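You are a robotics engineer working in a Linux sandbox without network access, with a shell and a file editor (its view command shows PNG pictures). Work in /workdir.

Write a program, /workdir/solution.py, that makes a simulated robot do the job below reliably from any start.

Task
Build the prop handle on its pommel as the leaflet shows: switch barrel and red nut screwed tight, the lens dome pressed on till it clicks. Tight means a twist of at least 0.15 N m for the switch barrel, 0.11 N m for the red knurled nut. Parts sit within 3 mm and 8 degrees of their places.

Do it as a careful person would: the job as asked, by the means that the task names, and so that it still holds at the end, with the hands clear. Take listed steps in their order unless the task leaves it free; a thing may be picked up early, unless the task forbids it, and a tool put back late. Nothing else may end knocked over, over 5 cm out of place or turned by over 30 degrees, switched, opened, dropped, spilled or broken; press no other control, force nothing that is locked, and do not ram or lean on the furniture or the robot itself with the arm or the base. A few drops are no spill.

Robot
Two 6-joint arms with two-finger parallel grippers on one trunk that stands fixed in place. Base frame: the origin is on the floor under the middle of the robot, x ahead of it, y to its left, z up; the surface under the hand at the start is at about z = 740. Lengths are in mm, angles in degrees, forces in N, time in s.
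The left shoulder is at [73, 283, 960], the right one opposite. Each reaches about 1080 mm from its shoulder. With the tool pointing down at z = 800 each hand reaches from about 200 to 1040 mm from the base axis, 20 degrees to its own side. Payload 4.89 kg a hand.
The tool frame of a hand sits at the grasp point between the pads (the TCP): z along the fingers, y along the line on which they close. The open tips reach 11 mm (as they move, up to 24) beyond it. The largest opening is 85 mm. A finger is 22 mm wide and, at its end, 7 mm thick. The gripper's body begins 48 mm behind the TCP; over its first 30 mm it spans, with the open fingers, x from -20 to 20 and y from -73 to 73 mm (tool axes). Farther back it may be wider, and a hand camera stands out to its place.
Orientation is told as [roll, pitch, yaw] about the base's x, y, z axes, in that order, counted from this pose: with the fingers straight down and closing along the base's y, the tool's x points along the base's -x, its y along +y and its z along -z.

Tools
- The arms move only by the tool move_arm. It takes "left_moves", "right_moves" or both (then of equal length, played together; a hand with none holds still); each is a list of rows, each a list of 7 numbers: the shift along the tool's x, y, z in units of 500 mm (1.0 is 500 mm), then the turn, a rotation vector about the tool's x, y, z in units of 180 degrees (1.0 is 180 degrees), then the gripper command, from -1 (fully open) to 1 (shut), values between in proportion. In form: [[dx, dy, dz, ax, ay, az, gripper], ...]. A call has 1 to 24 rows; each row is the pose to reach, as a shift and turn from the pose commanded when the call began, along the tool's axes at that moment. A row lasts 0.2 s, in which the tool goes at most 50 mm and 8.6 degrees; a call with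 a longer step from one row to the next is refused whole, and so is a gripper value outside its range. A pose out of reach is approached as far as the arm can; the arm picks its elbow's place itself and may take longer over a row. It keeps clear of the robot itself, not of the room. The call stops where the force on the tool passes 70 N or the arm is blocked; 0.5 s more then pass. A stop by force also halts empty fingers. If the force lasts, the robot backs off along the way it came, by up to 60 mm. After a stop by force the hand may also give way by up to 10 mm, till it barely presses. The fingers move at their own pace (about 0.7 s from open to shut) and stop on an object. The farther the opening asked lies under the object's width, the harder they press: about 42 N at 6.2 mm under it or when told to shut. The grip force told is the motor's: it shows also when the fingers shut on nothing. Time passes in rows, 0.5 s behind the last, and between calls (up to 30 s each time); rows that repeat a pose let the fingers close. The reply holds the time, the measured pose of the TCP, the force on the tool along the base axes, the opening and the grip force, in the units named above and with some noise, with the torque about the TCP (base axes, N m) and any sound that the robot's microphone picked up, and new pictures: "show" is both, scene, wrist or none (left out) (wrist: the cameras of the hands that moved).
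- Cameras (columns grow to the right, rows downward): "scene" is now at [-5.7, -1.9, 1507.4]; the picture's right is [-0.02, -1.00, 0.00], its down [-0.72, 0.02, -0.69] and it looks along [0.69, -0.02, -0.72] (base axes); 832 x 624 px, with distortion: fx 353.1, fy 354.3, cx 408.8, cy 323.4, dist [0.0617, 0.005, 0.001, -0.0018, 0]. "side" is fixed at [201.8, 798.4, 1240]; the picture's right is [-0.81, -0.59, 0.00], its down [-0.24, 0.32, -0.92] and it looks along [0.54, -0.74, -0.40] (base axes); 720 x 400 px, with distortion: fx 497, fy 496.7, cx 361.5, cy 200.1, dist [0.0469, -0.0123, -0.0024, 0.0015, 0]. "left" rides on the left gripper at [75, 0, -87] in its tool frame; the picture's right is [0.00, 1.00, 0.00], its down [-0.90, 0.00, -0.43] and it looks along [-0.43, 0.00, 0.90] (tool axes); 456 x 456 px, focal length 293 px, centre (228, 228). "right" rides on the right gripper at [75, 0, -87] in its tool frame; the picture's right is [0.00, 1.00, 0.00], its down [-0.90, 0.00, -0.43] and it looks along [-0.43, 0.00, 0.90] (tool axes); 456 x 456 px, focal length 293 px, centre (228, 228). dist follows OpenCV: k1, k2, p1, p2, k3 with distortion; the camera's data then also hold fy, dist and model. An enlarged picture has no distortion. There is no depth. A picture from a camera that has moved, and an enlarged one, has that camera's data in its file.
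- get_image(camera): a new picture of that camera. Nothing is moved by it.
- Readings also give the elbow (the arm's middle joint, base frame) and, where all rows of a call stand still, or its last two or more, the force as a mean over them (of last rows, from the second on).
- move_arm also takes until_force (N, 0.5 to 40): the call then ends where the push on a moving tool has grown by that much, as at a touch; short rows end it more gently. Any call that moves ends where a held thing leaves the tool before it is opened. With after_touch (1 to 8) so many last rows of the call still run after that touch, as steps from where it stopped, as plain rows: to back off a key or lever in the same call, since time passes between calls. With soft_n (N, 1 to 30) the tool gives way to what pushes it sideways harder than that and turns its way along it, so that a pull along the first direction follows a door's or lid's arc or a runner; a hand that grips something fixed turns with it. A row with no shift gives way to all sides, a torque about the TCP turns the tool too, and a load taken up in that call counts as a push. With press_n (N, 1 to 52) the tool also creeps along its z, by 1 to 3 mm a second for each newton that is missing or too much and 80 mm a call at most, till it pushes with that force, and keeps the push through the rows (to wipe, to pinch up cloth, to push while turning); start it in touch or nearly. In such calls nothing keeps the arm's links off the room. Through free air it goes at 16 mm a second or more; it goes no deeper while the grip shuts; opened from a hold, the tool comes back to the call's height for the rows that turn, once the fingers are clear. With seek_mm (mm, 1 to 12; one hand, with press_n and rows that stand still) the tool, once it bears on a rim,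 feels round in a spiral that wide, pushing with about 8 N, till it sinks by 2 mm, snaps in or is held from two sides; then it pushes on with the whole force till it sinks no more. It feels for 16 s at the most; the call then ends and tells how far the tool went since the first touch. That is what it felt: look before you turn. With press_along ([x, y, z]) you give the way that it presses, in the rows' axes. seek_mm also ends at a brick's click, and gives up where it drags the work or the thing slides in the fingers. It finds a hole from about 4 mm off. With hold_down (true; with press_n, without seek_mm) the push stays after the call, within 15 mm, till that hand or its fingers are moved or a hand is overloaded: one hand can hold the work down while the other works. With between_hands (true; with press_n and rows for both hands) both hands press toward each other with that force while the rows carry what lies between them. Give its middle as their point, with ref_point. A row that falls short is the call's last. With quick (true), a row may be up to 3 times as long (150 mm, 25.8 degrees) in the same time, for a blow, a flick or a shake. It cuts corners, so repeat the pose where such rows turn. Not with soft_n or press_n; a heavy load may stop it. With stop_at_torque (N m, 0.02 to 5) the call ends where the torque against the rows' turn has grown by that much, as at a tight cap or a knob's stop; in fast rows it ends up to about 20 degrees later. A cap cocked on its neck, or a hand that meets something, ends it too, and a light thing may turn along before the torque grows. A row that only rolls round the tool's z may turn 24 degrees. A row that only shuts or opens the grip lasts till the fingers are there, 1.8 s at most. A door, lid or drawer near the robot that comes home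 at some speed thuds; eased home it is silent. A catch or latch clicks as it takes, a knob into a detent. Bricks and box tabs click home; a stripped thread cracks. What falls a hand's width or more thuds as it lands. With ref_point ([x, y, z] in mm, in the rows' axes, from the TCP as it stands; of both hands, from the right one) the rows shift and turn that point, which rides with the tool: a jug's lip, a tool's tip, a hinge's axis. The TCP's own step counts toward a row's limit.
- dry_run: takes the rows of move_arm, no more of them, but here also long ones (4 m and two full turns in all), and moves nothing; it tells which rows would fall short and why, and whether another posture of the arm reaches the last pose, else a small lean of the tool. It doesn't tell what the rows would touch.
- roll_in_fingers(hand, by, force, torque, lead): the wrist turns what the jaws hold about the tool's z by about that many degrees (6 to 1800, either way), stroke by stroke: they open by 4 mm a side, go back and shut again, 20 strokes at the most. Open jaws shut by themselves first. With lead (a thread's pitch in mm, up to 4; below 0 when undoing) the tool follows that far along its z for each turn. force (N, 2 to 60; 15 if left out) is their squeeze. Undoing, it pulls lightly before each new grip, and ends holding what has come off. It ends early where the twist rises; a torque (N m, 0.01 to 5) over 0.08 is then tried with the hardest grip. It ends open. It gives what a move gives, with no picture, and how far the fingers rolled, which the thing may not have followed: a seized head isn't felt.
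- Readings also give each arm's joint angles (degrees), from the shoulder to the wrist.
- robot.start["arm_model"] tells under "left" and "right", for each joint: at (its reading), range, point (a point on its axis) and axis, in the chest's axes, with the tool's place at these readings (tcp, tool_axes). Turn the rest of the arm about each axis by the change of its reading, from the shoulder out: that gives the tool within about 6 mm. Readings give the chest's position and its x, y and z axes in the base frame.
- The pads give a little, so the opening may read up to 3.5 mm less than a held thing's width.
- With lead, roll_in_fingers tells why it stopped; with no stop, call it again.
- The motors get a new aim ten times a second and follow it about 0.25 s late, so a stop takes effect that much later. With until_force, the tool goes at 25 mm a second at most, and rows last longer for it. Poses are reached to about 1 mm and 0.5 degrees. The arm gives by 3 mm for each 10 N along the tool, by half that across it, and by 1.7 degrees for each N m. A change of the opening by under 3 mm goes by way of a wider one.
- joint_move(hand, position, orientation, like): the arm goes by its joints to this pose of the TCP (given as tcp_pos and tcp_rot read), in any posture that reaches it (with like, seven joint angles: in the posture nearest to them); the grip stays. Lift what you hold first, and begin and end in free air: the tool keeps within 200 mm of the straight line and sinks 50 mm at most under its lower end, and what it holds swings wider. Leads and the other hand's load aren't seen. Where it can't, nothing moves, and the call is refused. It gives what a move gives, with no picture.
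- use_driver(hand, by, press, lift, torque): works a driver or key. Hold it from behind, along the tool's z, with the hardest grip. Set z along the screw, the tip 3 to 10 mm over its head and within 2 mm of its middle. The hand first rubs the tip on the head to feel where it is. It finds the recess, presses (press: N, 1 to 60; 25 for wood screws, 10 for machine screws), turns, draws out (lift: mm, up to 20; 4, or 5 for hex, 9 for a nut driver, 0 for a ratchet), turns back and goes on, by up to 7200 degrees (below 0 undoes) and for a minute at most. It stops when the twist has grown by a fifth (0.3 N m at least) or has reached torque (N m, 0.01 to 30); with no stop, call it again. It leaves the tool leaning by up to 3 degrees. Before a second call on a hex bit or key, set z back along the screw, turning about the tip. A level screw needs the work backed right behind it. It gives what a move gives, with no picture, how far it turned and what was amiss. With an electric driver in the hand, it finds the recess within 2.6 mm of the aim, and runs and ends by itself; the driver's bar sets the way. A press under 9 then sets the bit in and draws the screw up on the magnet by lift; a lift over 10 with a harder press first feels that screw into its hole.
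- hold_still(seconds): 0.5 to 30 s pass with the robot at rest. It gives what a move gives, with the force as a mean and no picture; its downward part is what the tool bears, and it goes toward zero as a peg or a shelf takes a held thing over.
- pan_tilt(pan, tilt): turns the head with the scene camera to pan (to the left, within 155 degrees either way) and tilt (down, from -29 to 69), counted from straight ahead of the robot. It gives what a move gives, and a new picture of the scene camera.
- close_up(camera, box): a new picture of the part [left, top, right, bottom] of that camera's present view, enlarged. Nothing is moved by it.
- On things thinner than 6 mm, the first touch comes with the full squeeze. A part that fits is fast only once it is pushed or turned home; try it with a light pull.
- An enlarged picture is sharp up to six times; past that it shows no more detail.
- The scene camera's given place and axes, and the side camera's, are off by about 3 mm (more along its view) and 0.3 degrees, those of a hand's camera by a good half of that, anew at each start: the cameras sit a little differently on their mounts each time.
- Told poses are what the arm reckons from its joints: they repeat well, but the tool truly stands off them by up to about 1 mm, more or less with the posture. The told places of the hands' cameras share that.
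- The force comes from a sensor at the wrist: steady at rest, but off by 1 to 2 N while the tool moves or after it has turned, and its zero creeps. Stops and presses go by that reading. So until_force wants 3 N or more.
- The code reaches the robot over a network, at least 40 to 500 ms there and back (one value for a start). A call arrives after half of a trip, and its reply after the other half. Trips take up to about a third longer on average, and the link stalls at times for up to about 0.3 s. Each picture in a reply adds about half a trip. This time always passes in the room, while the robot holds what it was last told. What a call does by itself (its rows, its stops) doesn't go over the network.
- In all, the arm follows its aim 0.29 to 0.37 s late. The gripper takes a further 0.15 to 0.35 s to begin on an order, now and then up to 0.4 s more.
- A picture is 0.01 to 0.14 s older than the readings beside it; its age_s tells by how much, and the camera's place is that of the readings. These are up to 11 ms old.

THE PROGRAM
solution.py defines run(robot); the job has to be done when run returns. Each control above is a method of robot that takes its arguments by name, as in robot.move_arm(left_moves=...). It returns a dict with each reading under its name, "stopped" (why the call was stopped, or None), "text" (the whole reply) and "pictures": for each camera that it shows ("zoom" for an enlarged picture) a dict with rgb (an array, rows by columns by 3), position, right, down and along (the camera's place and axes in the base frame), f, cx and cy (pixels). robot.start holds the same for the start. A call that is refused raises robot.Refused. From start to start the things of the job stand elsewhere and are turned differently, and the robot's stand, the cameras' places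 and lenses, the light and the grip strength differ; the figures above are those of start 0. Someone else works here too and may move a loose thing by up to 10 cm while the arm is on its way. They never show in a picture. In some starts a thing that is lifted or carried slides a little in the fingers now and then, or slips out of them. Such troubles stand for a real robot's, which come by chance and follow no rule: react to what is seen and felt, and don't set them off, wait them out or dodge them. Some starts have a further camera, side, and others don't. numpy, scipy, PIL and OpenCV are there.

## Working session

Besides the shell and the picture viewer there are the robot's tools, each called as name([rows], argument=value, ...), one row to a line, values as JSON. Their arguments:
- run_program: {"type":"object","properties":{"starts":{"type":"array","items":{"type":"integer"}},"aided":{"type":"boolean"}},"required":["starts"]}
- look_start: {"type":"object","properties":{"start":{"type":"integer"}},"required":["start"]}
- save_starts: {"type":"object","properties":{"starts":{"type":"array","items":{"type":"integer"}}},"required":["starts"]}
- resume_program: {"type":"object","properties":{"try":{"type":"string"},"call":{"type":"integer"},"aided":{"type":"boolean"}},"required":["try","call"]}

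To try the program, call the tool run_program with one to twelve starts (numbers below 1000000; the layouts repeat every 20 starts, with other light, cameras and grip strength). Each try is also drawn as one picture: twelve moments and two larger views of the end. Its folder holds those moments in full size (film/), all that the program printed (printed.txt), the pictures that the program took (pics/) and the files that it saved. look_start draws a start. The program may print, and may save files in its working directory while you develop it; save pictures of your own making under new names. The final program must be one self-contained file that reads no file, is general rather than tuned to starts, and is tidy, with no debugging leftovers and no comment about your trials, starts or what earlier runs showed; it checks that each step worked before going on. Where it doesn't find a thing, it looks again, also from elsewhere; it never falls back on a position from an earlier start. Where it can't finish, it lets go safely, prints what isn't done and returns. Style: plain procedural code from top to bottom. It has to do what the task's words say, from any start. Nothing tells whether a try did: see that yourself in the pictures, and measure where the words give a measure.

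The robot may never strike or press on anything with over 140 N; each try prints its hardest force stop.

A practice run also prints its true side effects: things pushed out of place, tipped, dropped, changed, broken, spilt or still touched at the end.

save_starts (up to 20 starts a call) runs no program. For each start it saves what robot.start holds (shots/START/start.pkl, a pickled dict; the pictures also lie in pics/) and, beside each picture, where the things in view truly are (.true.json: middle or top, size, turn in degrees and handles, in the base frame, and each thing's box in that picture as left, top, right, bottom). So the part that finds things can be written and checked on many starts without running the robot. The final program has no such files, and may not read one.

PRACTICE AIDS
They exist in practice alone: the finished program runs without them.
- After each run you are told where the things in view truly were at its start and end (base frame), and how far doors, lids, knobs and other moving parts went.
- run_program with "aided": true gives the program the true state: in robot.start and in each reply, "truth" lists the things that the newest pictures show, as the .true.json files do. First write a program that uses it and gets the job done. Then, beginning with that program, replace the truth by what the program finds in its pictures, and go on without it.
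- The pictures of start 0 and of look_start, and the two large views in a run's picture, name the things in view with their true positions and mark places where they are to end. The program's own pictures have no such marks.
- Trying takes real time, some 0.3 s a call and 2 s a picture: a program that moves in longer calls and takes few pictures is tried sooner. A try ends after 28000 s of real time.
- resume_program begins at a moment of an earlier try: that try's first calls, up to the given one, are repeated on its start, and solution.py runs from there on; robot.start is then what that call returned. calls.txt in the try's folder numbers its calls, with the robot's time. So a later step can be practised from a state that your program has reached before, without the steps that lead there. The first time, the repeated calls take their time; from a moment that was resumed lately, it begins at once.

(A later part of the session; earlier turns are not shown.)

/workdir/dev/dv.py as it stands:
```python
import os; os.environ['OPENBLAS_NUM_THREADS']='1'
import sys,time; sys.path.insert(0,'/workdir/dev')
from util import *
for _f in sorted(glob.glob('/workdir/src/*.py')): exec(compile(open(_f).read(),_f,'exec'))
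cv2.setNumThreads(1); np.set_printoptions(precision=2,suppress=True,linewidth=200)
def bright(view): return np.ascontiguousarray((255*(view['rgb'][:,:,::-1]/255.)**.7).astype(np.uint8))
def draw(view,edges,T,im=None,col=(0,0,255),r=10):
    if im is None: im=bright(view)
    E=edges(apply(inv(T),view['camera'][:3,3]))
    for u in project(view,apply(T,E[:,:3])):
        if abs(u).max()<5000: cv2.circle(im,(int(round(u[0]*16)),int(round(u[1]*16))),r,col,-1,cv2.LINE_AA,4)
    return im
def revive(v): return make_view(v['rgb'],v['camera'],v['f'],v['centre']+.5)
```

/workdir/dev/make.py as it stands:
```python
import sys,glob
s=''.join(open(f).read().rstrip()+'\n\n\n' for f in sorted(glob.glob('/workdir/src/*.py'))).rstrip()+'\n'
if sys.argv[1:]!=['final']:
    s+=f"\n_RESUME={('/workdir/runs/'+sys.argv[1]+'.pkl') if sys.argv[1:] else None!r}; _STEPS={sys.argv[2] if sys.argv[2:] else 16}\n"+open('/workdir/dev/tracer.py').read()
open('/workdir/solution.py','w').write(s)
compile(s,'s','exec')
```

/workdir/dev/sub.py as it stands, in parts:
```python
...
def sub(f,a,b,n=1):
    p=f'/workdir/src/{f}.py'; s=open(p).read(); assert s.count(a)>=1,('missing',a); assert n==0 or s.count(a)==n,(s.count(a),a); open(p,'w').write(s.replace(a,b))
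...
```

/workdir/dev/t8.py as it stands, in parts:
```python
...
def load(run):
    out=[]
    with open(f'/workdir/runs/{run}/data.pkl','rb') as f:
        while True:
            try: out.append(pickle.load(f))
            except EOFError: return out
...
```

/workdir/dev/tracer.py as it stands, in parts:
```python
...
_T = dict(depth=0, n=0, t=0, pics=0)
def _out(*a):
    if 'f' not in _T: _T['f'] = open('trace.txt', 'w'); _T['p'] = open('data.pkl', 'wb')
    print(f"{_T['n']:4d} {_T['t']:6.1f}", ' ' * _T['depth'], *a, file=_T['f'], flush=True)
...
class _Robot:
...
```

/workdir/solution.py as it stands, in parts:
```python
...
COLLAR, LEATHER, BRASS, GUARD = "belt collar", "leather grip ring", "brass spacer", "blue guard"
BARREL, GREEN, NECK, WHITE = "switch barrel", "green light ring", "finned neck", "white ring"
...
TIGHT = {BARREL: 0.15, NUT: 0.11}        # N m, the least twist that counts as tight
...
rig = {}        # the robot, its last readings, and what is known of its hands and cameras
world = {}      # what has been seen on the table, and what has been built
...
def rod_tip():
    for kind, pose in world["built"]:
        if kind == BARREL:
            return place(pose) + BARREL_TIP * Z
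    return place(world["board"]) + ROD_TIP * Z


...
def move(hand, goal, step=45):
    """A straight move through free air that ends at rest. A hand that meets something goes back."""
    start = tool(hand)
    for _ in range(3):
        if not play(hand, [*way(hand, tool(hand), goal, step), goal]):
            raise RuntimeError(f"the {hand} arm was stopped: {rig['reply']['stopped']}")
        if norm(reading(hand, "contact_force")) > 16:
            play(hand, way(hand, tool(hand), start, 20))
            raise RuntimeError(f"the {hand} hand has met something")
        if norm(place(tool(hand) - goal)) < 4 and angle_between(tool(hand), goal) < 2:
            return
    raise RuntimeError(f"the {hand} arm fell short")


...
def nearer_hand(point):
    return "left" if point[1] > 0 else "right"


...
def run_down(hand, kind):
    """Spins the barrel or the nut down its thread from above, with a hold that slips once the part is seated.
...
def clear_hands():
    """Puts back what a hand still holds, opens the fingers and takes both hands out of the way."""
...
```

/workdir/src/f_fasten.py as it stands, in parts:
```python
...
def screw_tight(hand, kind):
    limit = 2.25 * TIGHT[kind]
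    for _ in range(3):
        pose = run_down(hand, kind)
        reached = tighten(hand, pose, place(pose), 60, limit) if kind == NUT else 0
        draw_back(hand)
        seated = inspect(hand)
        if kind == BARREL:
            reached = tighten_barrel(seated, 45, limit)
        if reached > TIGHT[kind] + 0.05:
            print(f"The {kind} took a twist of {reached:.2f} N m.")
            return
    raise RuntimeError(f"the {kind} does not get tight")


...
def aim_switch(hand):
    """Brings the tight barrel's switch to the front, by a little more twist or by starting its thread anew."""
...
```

```bash
cd /workdir && cat dev/tracer.py; cat dev/sub.py; cat dev/t14.py; cat dev/t8.py; ls runs | tail -20
```

```text
import pickle as _pk, traceback as _tb, time as _time, sys as _sys
np.set_printoptions(precision=2, suppress=True, linewidth=220)
cv2.setNumThreads(1)
_T = dict(depth=0, n=0, t=0, pics=0)
def _out(*a):
    if 'f' not in _T: _T['f'] = open('trace.txt', 'w'); _T['p'] = open('data.pkl', 'wb')
    print(f"{_T['n']:4d} {_T['t']:6.1f}", ' ' * _T['depth'], *a, file=_T['f'], flush=True)
def _s(v):
    if isinstance(v, np.ndarray):
        if v.shape == (4, 4): return f"<{v[0,3]:.1f} {v[1,3]:.1f} {v[2,3]:.1f} t{min(tilt(v),180-tilt(v)):.1f}{'v' if tilt(v)>90 else ''} y{yaw(v):.0f}>"
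        return str(v.round(2)) if v.size <= 3 else '..'
    if isinstance(v, dict): return f"#{v.get('id')}" if 'rgb' in v else _s([v.get(k) for k in ('kind', 'pose', 'score')])
    if isinstance(v, (list, tuple)): return '(' + ' '.join(_s(x) for x in v[:6]) + ')'
    if isinstance(v, (float, np.floating)): return f'{v:.2f}'
    if callable(v): return '.'
    return str(v)
def _slim(v):
    if isinstance(v, dict) and 'rgb' in v: return {k: v.get(k) for k in ('id', 'camera', 'f', 'centre')}
    if isinstance(v, list): return [_slim(x) for x in v]
    return None if callable(v) else v
def _wrap(name, before=False, quiet=False):
    f = globals()[name]
    def g(*a, **k):
        if _T.get('quiet'): return f(*a, **k)
        if before: _out(name, *map(_s, a))
        _T['depth'] += 1; _T['quiet'] = quiet; t0 = _time.process_time()
        try: r = f(*a, **k)
        except Exception as e:
            if not hasattr(e, 'told'):
                e.told = 1; _out('!!', name, repr(e)[:300])
                if name == 'move': _out(_s(tool(a[0])), 'goal', _s(a[1]), reading(a[0], 'joint angles'))
            raise
        finally: _T['depth'] -= 1; _T['quiet'] = False
        if name in ('hand_view', 'scene_view'):
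            r['id'] = _T['n']; cv2.imwrite(f"v{_T['n']:04d}.png", r['rgb'][:, :, ::-1]); _pk.dump(('view', _T['n'], _slim(r), dict(world)), _T['p']); _T['p'].flush()
            return r
        if name in ('fit', 'search', 'recognise', 'find_marker'): _pk.dump((name, _T['n'], _sys._getframe(1).f_code.co_name, [_slim(x) for x in a], k, r), _T['p']); _T['p'].flush()
        if name in ('fit', 'search'): _out(name, _s(a[1]), _s(r), 'd', _s(place(r[0] - a[2])))
        elif name == 'feel': _out('feel', _s(r), _s(tool(a[0])), 'err', _s(place(tool(a[0]) - a[1])), 'F', reading(a[0], 'contact_force'))
        elif name == 'set_fingers':
            if reading(a[0], 'gripper_force') > 3: _out('grip', reading(a[0], 'finger_gap'), reading(a[0], 'gripper_force'), 'F', reading(a[0], 'contact_force'))
        elif name == 'find_parts': _out('parts', *[f"{p['kind'][:3]}{place(p['pose'])[:2].round().astype(int).tolist()}t{tilt(p['pose']):.0f}:{p['score']:.2f}" for p in world['loose']])
        elif name == 'plan_grasp' and r: _out('plan', _s(r), 'grip', _s(inv(r[1]) @ a[0]['pose']), posture(r[0], r[1])['angles'].round(), f'{_time.process_time()-t0:.1f}s')
        elif name == 'wind':
            if a[4] - a[3] > 8 and (k or len(a) > 6): _out('wind', r, _s(tool(a[0])), 'F', reading(a[0], 'contact_force'), reading(a[0], 'ft_torque')[2])
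        elif name == 'move':
            e = norm(place(tool(a[0]) - a[1])), angle_between(tool(a[0]), a[1])
            if e[0] > 3.9 or e[1] > 1.5: _out('move err', _s(e), _s(tool(a[0])), 'goal', _s(a[1]))
        elif name == 'twist': _T.setdefault('tw', []).append(round(float(r), 2))
        elif name == 'tighten': _out('tighten', r, _T.pop('tw'))
        elif not before: _out(name, *map(_s, a[:2]), '->', _s(r))
        return r
    globals()[name] = g
for _n in 'build survey pick put_down line_up thread_on look_in_hand inspect run_down reach_in press_dome clear_hands'.split(): _wrap(_n, True)
for _n in 'fit search recognise find_marker find_parts plan_grasp'.split(): _wrap(_n, quiet=True)
for _n in 'move hand_view scene_view feel set_fingers wind twist tighten'.split(): _wrap(_n)
class _Robot:
    def __init__(s, r): s._r = r; s.start = r.start; s.Refused = r.Refused
    def __getattr__(s, n):
        def f(**kw):
            try: r = getattr(s._r, n)(**kw)
            finally: _T['n'] += 1
            _T['t'] = r.get('t', _T['t'])
            if _T['t'] - _T.get('since', _T['t']) > 520: raise TimeoutError('step takes too long')
            if n == 'move_arm':
                extra = [l[:150] for l in r['text'].split('\n') if l.strip() and not l.startswith(('t:', 'left_', 'right_', 'chest', 'head', 'right joints', 'left joints')) and 'as much as was asked' not in l and 'torque grew' not in l]
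                if extra: _out('>>', *extra)
                if 'press_n' in kw:
                    h = 'left' if 'left_moves' in kw else 'right'; _out('press', kw['press_n'], kw.get('seek_mm', ''), r[h + '_tcp_pos'], r[h + '_contact_force'])
            return r
        return f
_build = build
def build(kind):
    if _T.get('done') != world['done']: _T['done'] = world['done']; _T['since'] = _T['t']
    _out('state'); _pk.dump(({k: v for k, v in rig.items() if k not in ('robot', 'reply')}, world), open(f"state{_T['n']}.pkl", 'wb'))
    return _build(kind)
_run = run
def run(robot):
    _out('start')
    try:
        if _RESUME:
            r, w = _pk.load(open(_RESUME, 'rb')); _T['n'] = int(_RESUME.split('state')[-1][:-4]); robot = _Robot(robot)
            r.setdefault('heard', ''); rig.update(r, robot=robot, reply=robot.hold_still(seconds=.5)); world.update(w)
            for _ in range(_STEPS):
                if world['done'] < 16: build(ORDER[world['done']]); world['done'] += 1
            clear_hands()
        else: _run(_Robot(robot))
    except Exception:
        _out(_tb.format_exc()); print('CRASH')
    _out('end')
import re
def sub(f,a,b,n=1):
    p=f'/workdir/src/{f}.py'; s=open(p).read(); assert s.count(a)>=1,('missing',a); assert n==0 or s.count(a)==n,(s.count(a),a); open(p,'w').write(s.replace(a,b))
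def redef(f,text):
    """replace top-level functions by name; new ones go after the previously replaced one"""
    p=f'/workdir/src/{f}.py'; s=open(p).read(); pos=len(s)
    for part in re.split(r'(?m)^(?=def )',text):
        if not part.strip(): continue
        name=re.match(r'def (\w+)',part)[1]; part=part.rstrip()+'\n\n\n'
        m=re.search(rf'(?ms)^def {name}\(.*?(?=^\S|\Z)',s)
        a,b=m.span() if m else (pos,pos)
        s=s[:a]+part+s[b:]; pos=a+len(part)
    open(p,'w').write(s)
def undef(f,*names):
    p=f'/workdir/src/{f}.py'; s=open(p).read()
    for name in names:
        s,n=re.subn(rf'(?ms)^def {name}\(.*?(?=^\S|\Z)','',s); assert n==1,name
    open(p,'w').write(s)
from t8 import *
runs=sorted(os.path.basename(os.path.dirname(f)) for f in glob.glob('/workdir/runs/*/data.pkl'))
for run in runs:
  try: D=load(run)
  except Exception as e: continue
  seen=set()
  for d in D:
    if d[0]=='view': w=d[3]
    if d[0]=='recognise' and d[3][1]==DOME and d[3][3]==10 and d[1] not in seen:
        seen.add(d[1]); view=vw(run,d[3][0]); world.update(w); near=d[3][2]; old=d[5]; t0=time.time()
        b=best_of(recognise(view,DOME,near,s) for s in (10,30))
        print(run,d[1],'old t%.0f %.2f'%(tilt(old[0]),old[1]),'new t%.0f %.2f'%(tilt(b[0]),b[1]),place(b[0]),b[0][:3,2],round(off_board(place(b[0]))),'%.1fs'%(time.time()-t0))
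from dv import *
def load(run):
    out=[]
    with open(f'/workdir/runs/{run}/data.pkl','rb') as f:
        while True:
            try: out.append(pickle.load(f))
            except EOFError: return out
def vw(run,v): return make_view(np.ascontiguousarray(cv2.imread(f'/workdir/runs/{run}/v{v["id"]:04d}.png')[:,:,::-1]),v['camera'],v['f'],v['centre']+.5)
if __name__=='__main__':
  for run in ['015_start20','015_start28','012_start2','012_start6']:
    for d in [d for d in load(run) if d[0]=='fit' and d[2]=='sight'][:3]:
        views=[vw(run,v) for v in d[3][1]]; t0=time.time(); g=d[3][2]
        T,s=search(rod_outline,views,g,18); dt=time.time()-t0
        R=[fit(rod_outline, views, frame(sh) @ g, (2, 2, 2, 0.1, 0.1, 0), rounds=4, tries=60) for sh in product(range(-18,19,6),repeat=3)]
        wrong=[(round(float(sc),2),place(P-T).round(1).tolist()) for P,sc in R if norm(place(P-T))>1.2]
        print(run,d[1],place(T),round(s,2),'%.1fs'%dt,len(R)-len(wrong),sorted(wrong)[-2:])
012_start6
013_start2
014_start2
015_start20
015_start28
016_start20
016_start24
016_start27
016_start29
017_start3
017_start5
018_start3
018_start5
019_start40
019_start41
019_start42
019_start43
019_start45
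019_start49
020_start41
```

View /workdir/start0/pics/000_scene.png

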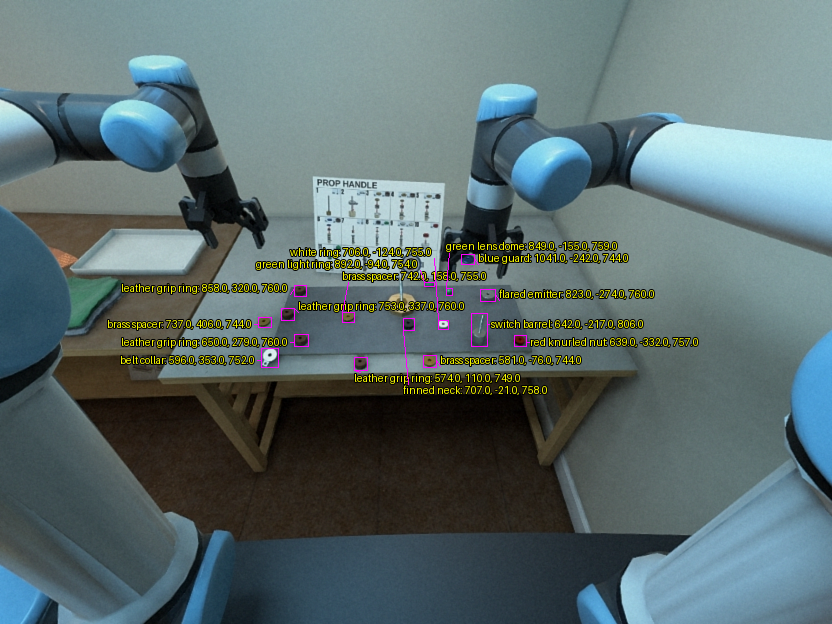

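```bash
cd /workdir && for r in 019_start40 019_start41 019_start43 019_start45 019_start49 019_start42; do echo == $r; awk '/build switch barrel/,/build green/' runs/$r/trace.txt | grep -E 'thread_on|press|wind|feel|tighten|find_marker|search|look_in_hand|fit' | cut -c1-200 | head -34; done
```

```text
== 019_start40
 218  434.9    find_marker #218 switch barrel -> (<640.3 -214.7 771.3 t0.0 y-61> 0.19)
 220  441.0    find_marker #220 switch barrel -> (<640.2 -214.6 771.3 t0.0 y-54> 0.59)
 222  444.9    find_marker #222 switch barrel -> (<640.3 -214.4 771.3 t0.0 y-55> 0.58)
 224  451.4    feel 0 <640.4 -214.3 852.2 t0.3v y-75> err [ 0.11  0.09 -0.21] F [0.6 0.4 0.4]
 226  455.7   thread_on right
 231  465.0     search (#229 #231) (<788.0 -2.1 899.4 t0.1 y0> 0.80) d [ 0.13 -0.34 -0.14]
 231  465.0     look_in_hand right
 232  465.0      fit (#232) (<768.4 -28.6 937.2 t5.9 y151> 0.54) d [ 0.12  0.24 -0.9 ]
 232  465.0      fit (#232) (<768.5 -28.7 936.8 t5.8 y151> 0.55) d [ 0.24  0.16 -1.24]
 236  474.6    feel 0 <788.3 -2.2 994.8 t0.5v y133> err [ 0.35 -0.17  2.54] F [-0.3 -0.9  3.3]
 237  476.4    press 6  [788.2, -2.3, 994.8] [-0.4, -0.6, 5.2]
 238  480.3     press 6  [788.4, -1.5, 994.3] [-1.3, 1.1, 4.4]
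 238  480.3    wind None <788.4 -1.5 994.3 t0.8v y36> F [-1.3  1.1  4.4] 0.06
 245  493.8    search (#243 #245) (<788.2 -1.5 1004.2 t0.0 y0> 0.57) d [0.35 0.23 1.87]
 248  501.7    feel 0 <788.3 -1.3 994.4 t0.1v y-159> err [0.06 0.2  0.21] F [-0.5 -0.1  0.2]
 252  512.4    wind None <788.1 -1.3 993.0 t0.0v y41> F [0.3 3.8 1.6] 0.1
 258  528.0    wind None <788.1 -1.5 992.1 t0.1v y41> F [-0.1  3.8  1.8] 0.11
 264  544.3    wind None <788.6 -1.3 991.5 t0.1v y41> F [-0.4  4.1  1.5] 0.08
 270  560.3    wind None <789.0 -1.0 991.1 t0.1v y40> F [-0.5  3.4  1.2] 0.13
 276  575.5    wind None <788.0 -1.6 990.8 t0.2v y41> F [-0.2  4.5  3.8] 0.13
 282  585.8    fit (#282) (<788.3 -1.6 908.1 t0.1 y152> 0.59) d [ 0.37  0.16 -1.21]
 282  585.8    find_marker #282 switch barrel -> (<788.3 -1.6 908.1 t0.1 y-166> 0.60)
 285  594.3    feel 0 <782.2 -3.5 920.2 t29.9v y-166> err [ 0.53 -0.22 -0.23] F [-0.1 -0.5 -0.1]
 299  616.9   tighten True [0.1, 0.09, 0.11, 0.09, 0.08, 0.08, 0.13, 0.09, 0.13, 0.08, 0.07, 0.03, 0.03, 0.26, 0.26, 0.22, 0.22, 0.2, 0.2, 0.32, 0.32, 0.34, 0.34, 0.01, 0.01, -0.0]
== 019_start41
 211  319.6    find_marker #211 switch barrel -> (<593.2 -13.2 769.8 t0.0 y-158> 0.56)
 213  324.7    feel 0 <593.5 -13.9 850.6 t0.1v y-129> err [ 0.34 -0.7  -0.34] F [-0.4 -0.6 -0.2]
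 215  328.1   thread_on right
 220  333.6     search (#218 #220) (<688.4 -52.1 899.0 t0.0 y0> 0.62) d [-0.43 -0.28  0.92]
 220  333.6     look_in_hand right
 221  333.6      fit (#221) (<696.4 -81.3 939.0 t5.7 y152> 0.55) d [-0.3   0.03  0.57]
 221  333.6      fit (#221) (<696.3 -81.3 939.3 t5.8 y152> 0.55) d [-0.37  0.03  0.82]
 225  341.0    feel 2.99 <688.0 -52.2 993.2 t0.3v y-178> err [ 0.2  -0.08  2.99] F [ 0.5 -0.1  0.1]
 226  342.4    press 6  [688.1, -52.1, 993.2] [0.2, 0.0, 4.2]
 227  347.3     press 6  [688.9, -51.9, 992.6] [2.0, -4.0, 5.2]
 227  347.3    wind None <688.9 -51.9 992.6 t0.3v y35> F [ 2.  -4.   5.2] -0.02
 234  357.9    search (#232 #234) (<688.3 -52.0 1004.3 t0.0 y-0> 0.60) d [-0.54 -0.11  3.47]
 237  364.8    feel 0 <688.6 -51.9 994.1 t0.2v y-160> err [ 0.29  0.07 -0.22] F [-1.7  0.8  0.5]
 241  373.9    wind None <688.4 -51.7 993.1 t0.3v y40> F [ 1.2 -2.6 -0.1] -0.02
 247  388.9    wind None <687.9 -52.8 992.7 t0.2v y40> F [ 1.7 -2.8 -1.2] -0.02
 253  402.6    wind None <689.2 -51.8 991.5 t0.1v y40> F [ 0.6 -2.5  3.9] -0.03
 259  415.4    wind None <688.5 -52.0 990.2 t0.2v y40> F [ 0.1 -2.1  3.6] 0.01
 265  428.4    wind None <688.0 -51.7 988.4 t0.1v y40> F [ 1.1 -2.4  0.5] -0.02
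 271  436.3    fit (#271) (<688.4 -51.8 909.2 t0.1 y152> 0.66) d [-0.44  0.08  1.34]
 271  436.3    find_marker #271 switch barrel -> (<688.4 -51.8 909.2 t0.1 y-160> 0.58)
 274  443.4    feel 0 <683.5 -53.8 918.3 t29.8v y-160> err [ 0.67  0.26 -0.66] F [ 0.3 -0.6 -0.4]
 291  462.8   tighten True [-0.02, -0.04, -0.02, -0.03, -0.03, -0.04, 0.01, -0.04, -0.02, -0.03, 0.06, 0.03, 0.02, 0.12, 0.12, 0.13, 0.13, 0.13, 0.13, 0.15, 0.15, 0.2, 0.2, 0.25, 0.25, 0.27, 0.27, 0.3
== 019_start43
 242  402.0    find_marker #242 switch barrel -> (<648.5 13.5 771.6 t0.0 y-29> 0.00)
 246  412.6    find_marker #246 switch barrel -> (<648.2 12.7 771.6 t0.0 y35> 0.55)
 248  417.9    feel 0 <647.7 13.0 852.6 t0.4v y65> err [-0.49  0.27 -0.08] F [-0.5  0.   0.2]
 250  421.4   thread_on left
 255  429.1     search (#253 #255) (<688.9 -52.1 898.5 t0.0 y-0> 0.59) d [ 0.29 -0.06 -1.32]
 255  429.1     look_in_hand left
 256  429.1      fit (#256) (<696.9 -81.9 939.0 t5.8 y153> 0.58) d [ 0.27  0.05 -1.01]
 256  429.1      fit (#256) (<697.0 -81.9 938.7 t5.6 y153> 0.58) d [ 0.38  0.06 -1.33]
 260  437.4    feel 3.49 <688.3 -52.2 995.1 t0.2v y-179> err [ 0.   -0.17  3.48] F [ 0.1 -0.1  0.2]
 261  439.0    press 6  [688.3, -52.2, 995.0] [0.1, 0.2, 5.7]
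 262  442.6     press 6  [688.6, -52.0, 994.6] [5.1, 0.0, 4.4]
 263  446.3     press 6  [690.6, -52.7, 994.4] [5.7, 2.2, 6.7]
 263  446.3    wind None <690.6 -52.7 994.4 t0.1v y-12> F [5.7 2.2 6.7] -0.09
 272  462.7    search (#270 #272) (<688.3 -51.9 1005.1 t0.0 y0> 0.55) d [-0.23  0.09  2.47]
 275  469.5    feel 0 <688.5 -52.1 995.3 t0.1v y-160> err [ 0.16 -0.17  0.24] F [ 0.3 -0.4 -0.1]
 279  479.3    wind None <688.3 -51.9 993.6 t0.1v y40> F [-1.7  6.3 -0.2] -0.27
 285  493.4    wind None <688.8 -52.2 993.7 t0.2v y40> F [-2.   7.   2.4] -0.25
 291  507.1    wind None <687.6 -51.8 992.3 t0.1v y40> F [-0.5  7.4 -0.6] -0.29
 297  521.6    wind None <688.3 -51.5 991.2 t0.1v y40> F [-1.9  7.2 -0.4] -0.28
 303  536.7    wind None <688.7 -52.4 990.4 t0.3v y40> F [-3.2  7.6 -1. ] -0.21
 309  545.2    fit (#309) (<688.3 -51.6 909.3 t0.1 y152> 0.65) d [-0.24  0.42 -0.29]
 309  545.2    find_marker #309 switch barrel -> (<688.3 -51.6 909.3 t0.1 y162> 0.57)
 312  552.7    feel 0 <682.4 -50.9 920.2 t30.0v y162> err [-0.06 -0.86 -0.5 ] F [-0.2  0.2 -0.6]
 334  581.2   tighten False [-0.27, -0.26, -0.25, -0.25, -0.3, -0.27, -0.28, -0.26, -0.21, -0.25, -0.04, 0.0, 0.0, -0.01, -0.01, 0.13, 0.13, 0.08, 0.08, 0.05, 0.05, 0.08, 0.08, 0.03, 0.03, 0.08, 0.08,
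 341  590.0    search (#339 #341) (<688.1 -51.9 1000.6 t0.0 y-0> 0.63) d [-0.44  0.09 -1.95]
 344  597.1    feel 0 <688.2 -52.3 990.5 t0.4v y-160> err [ 0.08 -0.36 -0.14] F [ 0.  -0.7  0.1]
 348  606.7    wind None <687.6 -52.0 990.6 t0.2v y40> F [-1.3  7.   0.3] -0.23
 354  615.4    fit (#354) (<688.5 -51.6 909.1 t0.1 y162> 0.67) d [-0.09  0.4  -0.54]
 354  615.4    find_marker #354 switch barrel -> (<688.5 -51.6 909.1 t0.1 y130> 0.58)
 357  624.2    feel 0 <692.6 -56.6 920.7 t29.8v y130> err [-0.09  0.33  0.  ] F [ 0.1 -0.6  0.3]
 379  653.8   tighten True [-0.23, -0.26, -0.02, 0.0, -0.04, 0.15, 0.15, 0.23, 0.23, 0.22, 0.22, 0.15, 0.15, 0.09, 0.09, 0.14, 0.14, 0.18, 0.18, 0.11, 0.11, 0.17, 0.17, 0.12, 0.12, 0.13, 0.13, 0.16, 0
== 019_start45
 223  400.0    find_marker #223 switch barrel -> (<641.4 -445.6 759.2 t0.0 y-89> 0.49)
 225  403.2    find_marker #225 switch barrel -> (<641.3 -444.8 759.2 t0.0 y-89> 0.59)
 227  408.8    feel 0 <641.5 -445.4 841.0 t0.4v y-119> err [ 0.15 -0.58  0.74] F [ 0.  -0.2 -0.2]
 229  412.4   thread_on right
 234  419.7     search (#232 #234) (<638.2 -52.5 899.3 t0.0 y-0> 0.63) d [-0.72  0.1   0.92]
 234  419.7     look_in_hand right
 235  419.7      fit (#235) (<616.4 -77.3 935.9 t5.4 y152> 0.53) d [-0.12 -0.06  0.11]
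 235  419.7      fit (#235) (<616.4 -77.3 935.9 t5.4 y152> 0.53) d [-0.12 -0.05  0.14]
 239  428.3    feel 0 <637.8 -51.6 994.4 t0.2v y122> err [ 0.04 -0.05  2.41] F [ 0.5 -0.6  3.8]
 240  430.1    press 6  [637.9, -51.6, 994.4] [0.1, -1.0, 4.0]
 241  433.4     press 6  [638.7, -52.2, 994.1] [1.0, -1.7, 5.0]
 241  433.4    wind None <638.7 -52.2 994.1 t0.2v y36> F [ 1.  -1.7  5. ] 0.04
 247  444.3    search (#245 #247) (<638.4 -52.7 1004.2 t0.1 y0> 0.65) d [-0.6  -0.11  3.01]
 250  451.9    feel 0 <638.9 -52.8 994.2 t0.4v y-159> err [ 0.54 -0.13  0.02] F [-0.2 -0.1  0.3]
 254  462.9    wind None <638.8 -52.6 992.9 t0.2v y41> F [ 3.4 -3.7  6.8] 0.07
 260  478.1    wind None <638.7 -52.7 992.1 t0.3v y41> F [ 2.2 -3.9  7.2] 0.11
 266  492.5    wind None <638.5 -52.5 991.1 t0.1v y41> F [ 3.2 -3.3  7.1] 0.09
 272  506.8    wind None <638.3 -52.1 990.3 t0.1v y41> F [ 3.4 -3.5  7.1] 0.08
 278  520.9    wind None <638.5 -52.7 989.5 t0.3v y41> F [ 1.7 -3.4  6.7] 0.12
 284  530.2    fit (#284) (<638.4 -52.4 908.9 t0.2 y152> 0.67) d [-0.57  0.16  0.74]
 284  530.2    find_marker #284 switch barrel -> (<638.4 -52.4 908.9 t0.2 y-166> 0.60)
 287  538.0    feel 0 <633.3 -53.6 919.5 t30.1v y-166> err [0.57 0.51 0.22] F [ 0.1 -0.1  0.4]
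 302  559.0   tighten True [0.07, 0.06, 0.11, 0.06, 0.09, 0.05, 0.08, 0.06, 0.12, 0.07, 0.03, 0.0, 0.03, 0.21, 0.21, 0.23, 0.23, 0.2, 0.2, 0.25, 0.25, 0.28, 0.28, 0.36, 0.36, 0.05, 0.05, 0.1]
== 019_start49
 226  374.0    find_marker #226 switch barrel -> (<706.1 -429.9 770.5 t0.0 y-62> 0.00)
 228  379.1    find_marker #228 switch barrel -> (<705.5 -429.9 770.5 t0.0 y57> 0.00)
 230  385.4    find_marker #230 switch barrel -> (<705.9 -430.5 770.5 t0.0 y77> 0.53)
 232  388.1    find_marker #232 switch barrel -> (<706.0 -430.5 770.5 t0.0 y76> 0.58)
 234  393.4    feel 0 <706.7 -430.8 851.2 t0.4v y106> err [ 0.74 -0.31 -0.4 ] F [ 0.3  0.7 -0.2]
 236  396.9   thread_on right
 241  402.7     search (#239 #241) (<637.9 -102.0 899.2 t0.0 y-0> 0.79) d [-0.29  0.12  0.48]
 241  402.7     look_in_hand right
 242  402.7      fit (#242) (<643.4 -132.0 940.4 t5.7 y154> 0.53) d [-0.24 -0.07  0.15]
 242  402.7      fit (#242) (<643.3 -132.0 940.5 t5.7 y154> 0.54) d [-0.27 -0.07  0.22]
 246  411.1    feel 2.90 <638.3 -102.1 993.5 t0.5v y180> err [ 0.01 -0.08  2.9 ] F [0.3 0.1 1.2]
 247  412.7    press 6  [638.6, -102.1, 993.5] [-0.2, -0.1, 4.8]
 248  417.4     press 6  [637.6, -102.6, 993.0] [-3.1, -1.6, 5.3]
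 248  417.4    wind None <637.6 -102.6 993.0 t0.5v y32> F [-3.1 -1.6  5.3] -0.03
 254  427.4    search (#252 #254) (<637.9 -102.3 1004.5 t0.1 y0> 0.62) d [-0.24 -0.18  2.96]
 257  434.0    feel 0 <637.8 -102.3 995.1 t0.1v y-163> err [-0.14  0.03  0.63] F [-0.3  0.2 -0.1]
 261  444.4    wind None <637.4 -102.4 993.1 t0.2v y37> F [-3.1 -1.6 -3.1] -0.06
 267  460.2    wind None <638.3 -102.4 992.4 t0.1v y37> F [-3.5 -1.5 -1.7] -0.04
 273  474.8    wind None <637.9 -102.2 991.4 t0.0v y37> F [-3.1 -1.9 -1.6] -0.01
 279  488.3    wind None <638.1 -101.8 990.8 t0.0v y37> F [-3.1 -1.6  1.6] -0.02
 285  501.9    wind None <637.9 -102.4 989.5 t0.0v y37> F [-3.4 -1.6 -1.3] -0.01
 291  510.5    fit (#291) (<638.0 -102.1 908.6 t0.2 y152> 0.62) d [-0.14  0.02  0.09]
 291  510.5    find_marker #291 switch barrel -> (<638.0 -102.1 908.6 t0.2 y-170> 0.59)
 294  517.3    feel 0 <632.2 -102.9 919.9 t29.9v y-170> err [0.33 0.36 0.28] F [ 0.  -0.3  0.4]
 313  543.5   tighten True [-0.06, -0.06, -0.04, -0.05, -0.01, -0.05, -0.02, -0.05, -0.01, -0.04, -0.01, -0.03, -0.01, 0.04, 0.04, 0.09, 0.09, 0.07, 0.07, 0.11, 0.11, 0.19, 0.19, 0.23, 0.23, 0.21, 0.2
== 019_start42
 241  395.0    find_marker #241 switch barrel -> (<763.1 -209.4 771.1 t0.0 y-169> 0.60)
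 243  400.1    feel 0 <763.3 -209.8 852.2 t0.4v y-139> err [ 0.17 -0.36 -0.01] F [-0.1  0.  -0.1]
 245  403.5   thread_on right
 251  409.9     search (#249 #251) (<688.4 -52.2 899.4 t0.1 y0> 0.78) d [0.02 0.06 0.03]
 251  409.9     look_in_hand right
 252  409.9      fit (#252) (<695.5 -81.2 940.2 t5.7 y152> 0.54) d [ 0.43  0.23 -0.51]
 252  409.9      fit (#252) (<695.5 -81.2 939.9 t5.6 y152> 0.54) d [ 0.51  0.23 -0.8 ]
 256  417.7    feel 0 <687.8 -52.3 995.0 t0.4v y-179> err [ 0.2  -0.1   2.92] F [-0.2 -0.1  4. ]
 257  419.3    press 6  [688.0, -52.2, 995.0] [-0.3, -0.3, 5.8]
 258  424.1     press 6  [688.1, -52.1, 994.5] [0.3, -0.7, 5.6]
 258  424.1    wind None <688.1 -52.1 994.5 t0.6v y35> F [ 0.3 -0.7  5.6] 0.01
 264  433.6    search (#262 #264) (<687.9 -52.4 1004.5 t0.1 y0> 0.55) d [-0.48 -0.18  2.4 ]
 267  440.2    feel 0 <687.9 -52.5 994.5 t0.3v y-160> err [-0.01 -0.07 -0.02] F [-0.2  0.4  0.3]
 271  449.6    wind None <688.0 -52.5 993.9 t0.1v y40> F [ 0.5 -0.4  5.6] 0.0
 277  463.4    wind None <688.3 -52.2 992.5 t0.3v y40> F [ 0.3 -0.6  2.8] 0.01
 283  477.2    wind None <688.3 -52.5 991.8 t0.0v y40> F [-0.1 -0.4  3.1] -0.01
 289  490.4    wind None <688.1 -52.3 991.2 t0.0v y40> F [ 0.6 -0.3  3. ] 0.03
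 295  504.2    wind None <688.0 -52.4 990.5 t0.0v y40> F [ 0.3 -0.2  3. ] 0.04
 301  512.4    fit (#301) (<688.3 -52.1 908.7 t0.1 y152> 0.61) d [-0.07  0.19 -0.46]
 301  512.4    find_marker #301 switch barrel -> (<688.3 -52.1 908.7 t0.1 y-152> 0.58)
 305  521.2    feel 0 <683.1 -55.2 920.0 t30.0v y-152> err [ 0.38  0.06 -0.23] F [-0.5 -0.5 -0.5]
 325  545.9   tighten True [-0.0, 0.0, 0.01, -0.01, -0.01, -0.02, 0.03, -0.02, 0.04, -0.02, 0.02, 0.02, 0.04, 0.11, 0.11, 0.07, 0.07, 0.1, 0.1, 0.13, 0.13, 0.13, 0.13, 0.15, 0.15, 0.22, 0.22, 0.21, 0.
```

```bash
cd /workdir && cat runs/020_start41/trace.txt | grep -vE 'grip |state' | cut -c1-220 | head -70
```

```text
   0    0.0  start
 294  465.3  TRUTH [('belt c', [688.0, -59.0, 780.0], -89.0, 0), ('blue g', [688.0, -52.0, 885.0], -161.0, 0), ('switch', [686.0, -52.0, 944.0], -88.0, 0)]
 294  465.3  inspect right
 296  466.8   fit (#296) (<688.5 -52.0 908.7 t0.0 y-160> 0.64) d [-0.39 -0.09  0.9 ]
 296  466.8   find_marker #296 switch barrel -> (<688.5 -52.0 908.7 t0.0 y-178> 0.58)
 296  466.8  reach_in -45
 298  472.0   feel 0 <682.7 -51.8 918.5 t30.1v y-178> err [ 0.26  0.29 -0.46] F [-0.8  0.6  0.2]
 327  504.6  curve -0.05 [-0.03 -0.07 -0.34 -0.29 -0.22 -0.3  -0.24 -0.19 -0.3  -0.2  -0.26 -0.19 -0.27 -0.22 -0.19] [-0.17 -0.17] -0.15
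 329  506.1  TRUTH [('belt c', [689.0, -59.0, 780.0], -82.0, 0), ('blue g', [688.0, -52.0, 885.0], -154.0, 0), ('switch', [687.0, -54.0, 944.0], -43.0, 0)]
 329  506.1  inspect right
 332  509.8   fit (#332) (<688.4 -51.8 908.8 t0.0 y-178> 0.64) d [-0.4   0.03  1.  ]
 332  509.8   find_marker #332 switch barrel -> (<688.4 -51.8 908.8 t0.0 y-134> 0.52)
 332  509.8  reach_in -45
 335  517.4   feel 0 <684.7 -56.1 918.1 t30.0v y-134> err [ 0.3   0.37 -0.86] F [0.7 0.  0.5]
 364  550.7  curve 0.08 [-0.    0.01 -0.03 -0.02 -0.04 -0.02 -0.09 -0.02 -0.02 -0.02 -0.01  0.04  0.02  0.03 -0.03] [0.01 0.03] 0.03
 366  552.2  TRUTH [('belt c', [689.0, -59.0, 780.0], -82.0, 0), ('blue g', [688.0, -53.0, 885.0], -151.0, 0), ('switch', [688.0, -54.0, 944.0], 1.0, 0)]
 366  552.2  inspect right
 369  557.2   fit (#369) (<688.5 -51.7 909.1 t0.0 y-134> 0.69) d [-0.33  0.12  1.29]
 369  557.2   find_marker #369 switch barrel -> (<688.5 -51.7 909.1 t0.0 y-134> 0.00)
 371  560.1   fit (#371) (<688.4 -51.6 908.7 t0.2 y-134> 0.64) d [-0.48  0.27  0.83]
 371  560.1   find_marker #371 switch barrel -> (<688.4 -51.6 908.7 t0.2 y-88> 0.58)
 375  564.6  search (#373 #375) (<688.0 -52.1 1001.1 t0.1 y-0> 0.53) d [-0.8  -0.24  2.28]
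 378  571.2  feel 0 <688.4 -52.4 990.9 t0.1v y-160> err [ 0.35 -0.3  -0.23] F [-0.2 -0.1  0.4]
 382  579.9  F [-2.9  2.5  3.5] -0.020448763198926866
 383  579.9  TRUTH [('belt c', [689.0, -59.0, 780.0], -82.0, 0), ('blue g', [688.0, -53.0, 885.0], -150.0, 0), ('switch', [687.0, -52.0, 945.0], -105.0, 0)]
 389  592.6  F [-2.8  1.8 -0.7] -0.01950572751993877
 390  592.6  TRUTH [('belt c', [689.0, -59.0, 780.0], -82.0, 0), ('blue g', [688.0, -52.0, 885.0], -150.0, 0), ('switch', [689.0, -51.0, 946.0], 151.0, 0)]
 396  605.0  F [-2.4  2.2  0.2] -0.03150446507216234
 397  605.0  TRUTH [('belt c', [689.0, -59.0, 780.0], -82.0, 0), ('blue g', [688.0, -53.0, 885.0], -150.0, 0), ('switch', [689.0, -54.0, 947.0], 45.0, 0)]
 403  617.4  F [-2.9  1.9  2. ] -0.0197104731486439
 404  617.4  TRUTH [('belt c', [689.0, -59.0, 780.0], -82.0, 0), ('blue g', [688.0, -53.0, 885.0], -150.0, 0), ('switch', [687.0, -53.0, 948.0], -60.0, 0)]
 405  619.0  press 6  [688.2, -52.1, 994.6] [-3.5, 2.2, 5.7]
 406  623.7   press 6  [687.9, -51.9, 994.1] [-0.1, -1.5, 4.4]
 407  628.4   press 6  [688.0, -52.0, 993.7] [2.5, -3.5, 7.3]
 407  628.4  wind None <688.0 -52.0 993.7 t0.3v y35> F [ 2.5 -3.5  7.3] 0.0
 408  628.4  TRUTH [('belt c', [689.0, -59.0, 780.0], -83.0, 0), ('blue g', [688.0, -53.0, 885.0], -151.0, 0), ('switch', [689.0, -54.0, 947.0], 10.0, 0)]
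 410  631.7  run_down right switch barrel
 415  638.9   search (#413 #415) (<688.7 -52.0 1002.4 t0.1 y-0> 0.63) d [-0.12 -0.16  1.59]
 418  645.0   feel 0 <688.8 -51.7 992.9 t0.3v y-160> err [0.07 0.32 0.46] F [0.  0.4 0.4]
 422  655.6   wind None <689.3 -52.1 990.9 t0.2v y40> F [ 2.9 -4.3  0.2] -0.03
 428  669.3   wind None <689.1 -51.7 990.7 t0.1v y40> F [ 2.8 -2.5  4.1] 0.0
 434  684.1   wind None <688.2 -52.5 991.2 t0.2v y40> F [ 3.  -3.   0.6] -0.03
 440  696.9   wind None <688.4 -52.4 988.5 t0.2v y39> F [ 2.8 -3.3  0.2] 0.0
 443  701.9  inspect right
 446  704.7   fit (#446) (<688.5 -52.1 909.1 t0.1 y-88> 0.63) d [-0.34 -0.21  1.25]
 446  704.7   find_marker #446 switch barrel -> (<688.5 -52.1 909.1 t0.1 y-162> 0.59)
 446  704.7  reach_in 45
 449  711.8   feel 0 <683.4 -53.7 918.2 t30.2v y-162> err [ 0.65  0.14 -0.76] F [0.2 0.1 0.4]
 465  730.7  tighten True [-0.03, -0.05, -0.05, -0.03, -0.07, -0.34, -0.29, -0.22, -0.3, -0.24, -0.19, -0.3, -0.2, -0.26, -0.19, -0.27, -0.22, -0.19, -0.17, -0.16, -0.17, -0.16, -0.18, -0.16, -0.15, -0.14, -0.15, 0.08, 0
 467  732.2  TRUTH [('belt c', [688.0, -59.0, 780.0], -89.0, 0), ('blue g', [688.0, -53.0, 885.0], -158.0, 0), ('switch', [686.0, -52.0, 944.0], -87.0, 0)]
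 467  732.2  inspect right
 469  733.9   fit (#469) (<688.5 -52.1 909.0 t0.0 y-162> 0.64) d [-0.32 -0.19  1.11]
 469  733.9   find_marker #469 switch barrel -> (<688.5 -52.1 909.0 t0.0 y-178> 0.57)
 469  733.9  reach_in 45
 471  739.0   feel 0 <682.1 -52.3 918.1 t29.8v y-178> err [-0.34 -0.21 -0.86] F [ 0.7 -1.1  0.8]
 500  774.0  curve 0.09 [0.25 0.32 0.23 0.12 0.37 0.35 0.4  0.52 0.55 0.65 0.59 0.52 0.46 0.34 0.25] [0.26 0.21] 0.06
 502  775.5  TRUTH [('belt c', [689.0, -59.0, 780.0], -89.0, 0), ('blue g', [688.0, -53.0, 885.0], -159.0, 0), ('switch', [687.0, -52.0, 944.0], -106.0, 0)]
 502  775.5  inspect right
 505  779.0   fit (#505) (<688.7 -51.8 909.1 t0.0 y-178> 0.64) d [-0.17  0.02  1.26]
 505  779.0   find_marker #505 switch barrel -> (<688.7 -51.8 909.1 t0.0 y164> 0.57)
 505  779.0  reach_in 45
 507  784.5   feel 0 <683.0 -50.1 919.1 t30.0v y164> err [ 0.31 -0.01  0.14] F [-0.3  0.3  0.1]
 536  817.8  curve -0.0 [0.2  0.14 0.14 0.22 0.39 0.55 0.5  0.3  0.21 0.12 0.29 0.66 0.84 0.86 0.81] [0.6  0.42] -0.04
 538  819.3  TRUTH [('belt c', [689.0, -59.0, 780.0], -89.0, 0), ('blue g', [688.0, -53.0, 885.0], -159.0, 0), ('switch', [687.0, -51.0, 944.0], -114.0, 0)]
 538  819.3  clear_hands
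```

```bash
cd /workdir && tail -60 solution.py; ls runs/019_start43/state*; cat dev/dv.py
```

```text
            finally: _T['n'] += 1
            _T['t'] = r.get('t', _T['t'])
            if _T['t'] - _T.get('since', _T['t']) > 520: raise TimeoutError('step takes too long')
            if n == 'move_arm':
                extra = [l[:150] for l in r['text'].split('\n') if l.strip() and not l.startswith(('t:', 'left_', 'right_', 'chest', 'head', 'right joints', 'left joints')) and 'as much as was asked' not in l and 'torque grew' not in l]
                if extra: _out('>>', *extra)
                if 'press_n' in kw:
                    h = 'left' if 'left_moves' in kw else 'right'; _out('press', kw['press_n'], kw.get('seek_mm', ''), r[h + '_tcp_pos'], r[h + '_contact_force'])
            return r
        return f
_build = build
def build(kind):
    if _T.get('done') != world['done']: _T['done'] = world['done']; _T['since'] = _T['t']
    _out('state'); _pk.dump(({k: v for k, v in rig.items() if k not in ('robot', 'reply')}, world), open(f"state{_T['n']}.pkl", 'wb'))
    return _build(kind)
_run = run
def run(robot):
    _out('start')
    try:
        if _RESUME:
            r, w = _pk.load(open(_RESUME, 'rb')); _T['n'] = int(_RESUME.split('state')[-1][:-4]); robot = _Robot(robot)
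            r.setdefault('heard', ''); rig.update(r, robot=robot, reply=robot.hold_still(seconds=.5)); world.update(w)
            for _ in range(_STEPS):
                if world['done'] < 16: build(ORDER[world['done']]); world['done'] += 1
            clear_hands()
        else: _run(_Robot(robot))
    except Exception:
        _out(_tb.format_exc()); print('CRASH')
    _out('end')

def _curve(sweep, limit=9):
    seated=inspect('right'); hand,pose=reach_in(sweep); c=place(seated); op=rig['gap'][hand]
    z0=steady_twist(hand,c); set_fingers(hand,SHUT); T=[]; s=np.sign(sweep)
    for a in range(0,abs(sweep),3):
        wind(hand,pose,c,s*a,s*(a+3),4); T.append(twist(hand,c))
        if abs(T[-1]-z0)>limit or 'crack' in rig['heard']: break
    H=[steady_twist(hand,c) for _ in range(2)]
    set_fingers(hand,op); _out('curve',round(z0,2),np.round(T,2),np.round(H,2),round(steady_twist(hand,c),2)); draw_back(hand); _truth()
def _truth():
    r=rig['robot'].get_image(camera='scene'); _out('TRUTH',[(t['name'][:6],t['centre'],t['yaw'],t['tilt']) for t in r['truth'] if t['name'] in (BARREL,COLLAR,GUARD)])
def run(robot):
  _out('start')
  try:
    r, w = _pk.load(open(_RESUME, 'rb')); _T['n'] = 292; robot = _Robot(robot)
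    rig.update(r, robot=robot, reply=robot.hold_still(seconds=.5)); world.update(w); _truth()
    _curve(-45); _curve(-45); hand='right'
    y=yaw(inspect(hand)); angle=1080+wrap(212-y)
    seen=sight(hand, rod_outline, frame(rod_tip()), DOWN)
    pose=frame(seen-10*Z,DOWN); pose=swung(pose,seen,wrist_roll(hand,pose))
    set_fingers(hand,18); move(hand,raised(pose,45)); feel(hand,pose)
    half=angle/8
    for k in range(4):
        set_fingers(hand,18); wind(hand,pose,seen,wrist_roll(hand,tool(hand)),half,23); set_fingers(hand,SHUT)
        wind(hand,pose,seen,half,-half,18,-.85); pose=raised(pose,.85); _out('F',reading(hand,'contact_force'),twist(hand,seen)); _truth()
    rig['held'][hand]=BARREL,frame(81*Z),None
    start_thread(hand); _truth(); let_go(hand); move(hand,raised(tool(hand),50),25)
    screw_tight(BARREL); _truth()
    _curve(45); _curve(45)
    clear_hands()
  except Exception: _out(_tb.format_exc())
runs/019_start43/state132.pkl
runs/019_start43/state153.pkl
runs/019_start43/state175.pkl
runs/019_start43/state19.pkl
runs/019_start43/state195.pkl
runs/019_start43/state216.pkl
runs/019_start43/state238.pkl
runs/019_start43/state380.pkl
runs/019_start43/state407.pkl
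runs/019_start43/state428.pkl
runs/019_start43/state450.pkl
runs/019_start43/state472.pkl
runs/019_start43/state52.pkl
runs/019_start43/state561.pkl
runs/019_start43/state73.pkl
runs/019_start43/state95.pkl
import os; os.environ['OPENBLAS_NUM_THREADS']='1'
import sys,time; sys.path.insert(0,'/workdir/dev')
from util import *
for _f in sorted(glob.glob('/workdir/src/*.py')): exec(compile(open(_f).read(),_f,'exec'))
cv2.setNumThreads(1); np.set_printoptions(precision=2,suppress=True,linewidth=200)
def bright(view): return np.ascontiguousarray((255*(view['rgb'][:,:,::-1]/255.)**.7).astype(np.uint8))
def draw(view,edges,T,im=None,col=(0,0,255),r=10):
    if im is None: im=bright(view)
    E=edges(apply(inv(T),view['camera'][:3,3]))
    for u in project(view,apply(T,E[:,:3])):
        if abs(u).max()<5000: cv2.circle(im,(int(round(u[0]*16)),int(round(u[1]*16))),r,col,-1,cv2.LINE_AA,4)
    return im
def revive(v): return make_view(v['rgb'],v['camera'],v['f'],v['centre']+.5)
```

```bash
cd /workdir/dev && python - <<'E'
from sub import *
sub('f_fasten','''    for _ in range(3):
        pose = run_down(hand, kind)''','''    for enough in (0.8 * limit, TIGHT[kind] + 0.05, TIGHT[kind] + 0.03):
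        pose = run_down(hand, kind)''')
sub('f_fasten','if reached > TIGHT[kind] + 0.05:','if reached >= enough:')
E
sed -i 's/> 520: raise/> 1100: raise/' tracer.py
sed -i "s/run_down reach_in press_dome clear_hands'/run_down reach_in press_dome clear_hands restart_thread turn_by'/" tracer.py
sed -i "s/if a\[4\] - a\[3\] > 8 and/if abs(a[4] - a[3]) > 8 and/" tracer.py
cd .. && python dev/make.py 019_start43/state380 && cat >> solution.py <<'E'

def _truth():
    r=rig['robot'].get_image(camera='scene'); _out('TRUTH',[(t['name'][:6],t['centre'],t['yaw'],t['tilt']) for t in r['truth'] if t['name'] in (BARREL,COLLAR,GUARD) or 'pommel' in t['name']])
_stroke=stroke
def stroke(*a):
    r=_stroke(*a); _truth(); return r
_st=start_thread
def start_thread(*a):
    _truth(); _st(*a); _truth()
def run(robot):
  _out('start')
  try:
    r, w = _pk.load(open(_RESUME, 'rb')); _T['n'] = 380; robot = _Robot(robot)
    rig.update(r, robot=robot, reply=robot.hold_still(seconds=.5)); world.update(w); _truth()
    aim_switch(nearer_hand(rod_tip())); _truth()
    clear_hands()
  except Exception: _out(_tb.format_exc())
E
grep -m3 ' grip ' runs/019_start43/trace.txt
```

```text
  19   19.4    plan (right <486.4 63.0 771.9 t28.9v y-153> True) grip <3.0 0.0 19.7 t0.0v y170> [ 42.  25. -15.  14.] 0.1s
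  22   35.9    recognise #22 leather grip ring -> (<484.9 60.1 757.7 t43.1 y-24> 0.35)
  22   35.9    plan (right <488.2 64.1 771.7 t19.2v y-155> True) grip <3.0 0.0 21.0 t0.0v y170> [ 41.  15. -13.  16.] 0.1s
```

resume_program(try="019_start43", call=380, aided=true)

```text
start 43: the program ran to its end; ended at 2310 s after 935 calls; force stops 0; side effects: none; picture: runs/021_start43/film.png
truly, at the start (base frame, mm): belt collar middle [497.0, 66.0, 752.0], turned 35.0 degrees; leather grip ring middle [828.0, 247.0, 749.0], turned -121.0 degrees; brass spacer middle [763.0, -33.0, 755.0], turned 154.0 degrees; leather grip ring middle [547.0, -82.0, 760.0], turned 155.0 degrees; brass spacer middle [800.0, 100.0, 750.0], turned 154.0 degrees; leather grip ring middle [618.0, 180.0, 760.0], turned 178.0 degrees; brass spacer middle [522.0, -8.0, 755.0], turned 59.0 degrees; leather grip ring middle [519.0, 234.0, 760.0], turned 10.0 degrees; blue guard middle [557.0, -330.0, 755.0], turned 30.0 degrees; green light ring middle [796.0, -406.0, 752.0], turned -87.0 degrees; finned neck middle [755.0, -269.0, 758.0], turned -29.0 degrees; white ring middle [594.0, -192.0, 755.0], turned -163.0 degrees; flared emitter middle [592.0, -409.0, 760.0], turned 143.0 degrees; switch barrel middle [650.0, 14.0, 806.0], turned 125.0 degrees; red knurled nut middle [467.0, -230.0, 746.0], turned -72.0 degrees; green lens dome middle [724.0, -411.0, 759.0], turned -121.0 degrees
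truly, at the end (base frame, mm): belt collar middle [687.0, -58.0, 780.0], turned -98.0 degrees; leather grip ring middle [688.0, -53.0, 794.0], turned -159.0 degrees; brass spacer middle [688.0, -52.0, 832.0], turned 133.0 degrees; leather grip ring middle [689.0, -52.0, 819.0], turned 139.0 degrees; brass spacer middle [689.0, -53.0, 858.0], turned 122.0 degrees; leather grip ring middle [689.0, -52.0, 845.0], turned 145.0 degrees; brass spacer middle [688.0, -53.0, 807.0], turned 52.0 degrees; leather grip ring middle [688.0, -53.0, 871.0], turned -30.0 degrees; blue guard middle [688.0, -52.0, 884.0], turned 38.0 degrees; green light ring middle [800.0, -406.0, 751.0], turned -85.0 degrees; finned neck middle [755.0, -269.0, 758.0], turned -29.0 degrees; white ring middle [594.0, -192.0, 755.0], turned -163.0 degrees; flared emitter middle [592.0, -409.0, 760.0], turned 143.0 degrees; switch barrel middle [687.0, -52.0, 944.0], turned -114.0 degrees; red knurled nut middle [467.0, -230.0, 746.0], turned -72.0 degrees; green lens dome middle [724.0, -411.0, 759.0], turned -121.0 degrees
The switch barrel took a twist of 0.26 N m.
The switch barrel took a twist of 0.21 N m.
The switch barrel took a twist of 0.35 N m.
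The switch barrel took a twist of 0.24 N m.
The switch barrel took a twist of 0.22 N m.
The barrel's switch may not face the front.
```

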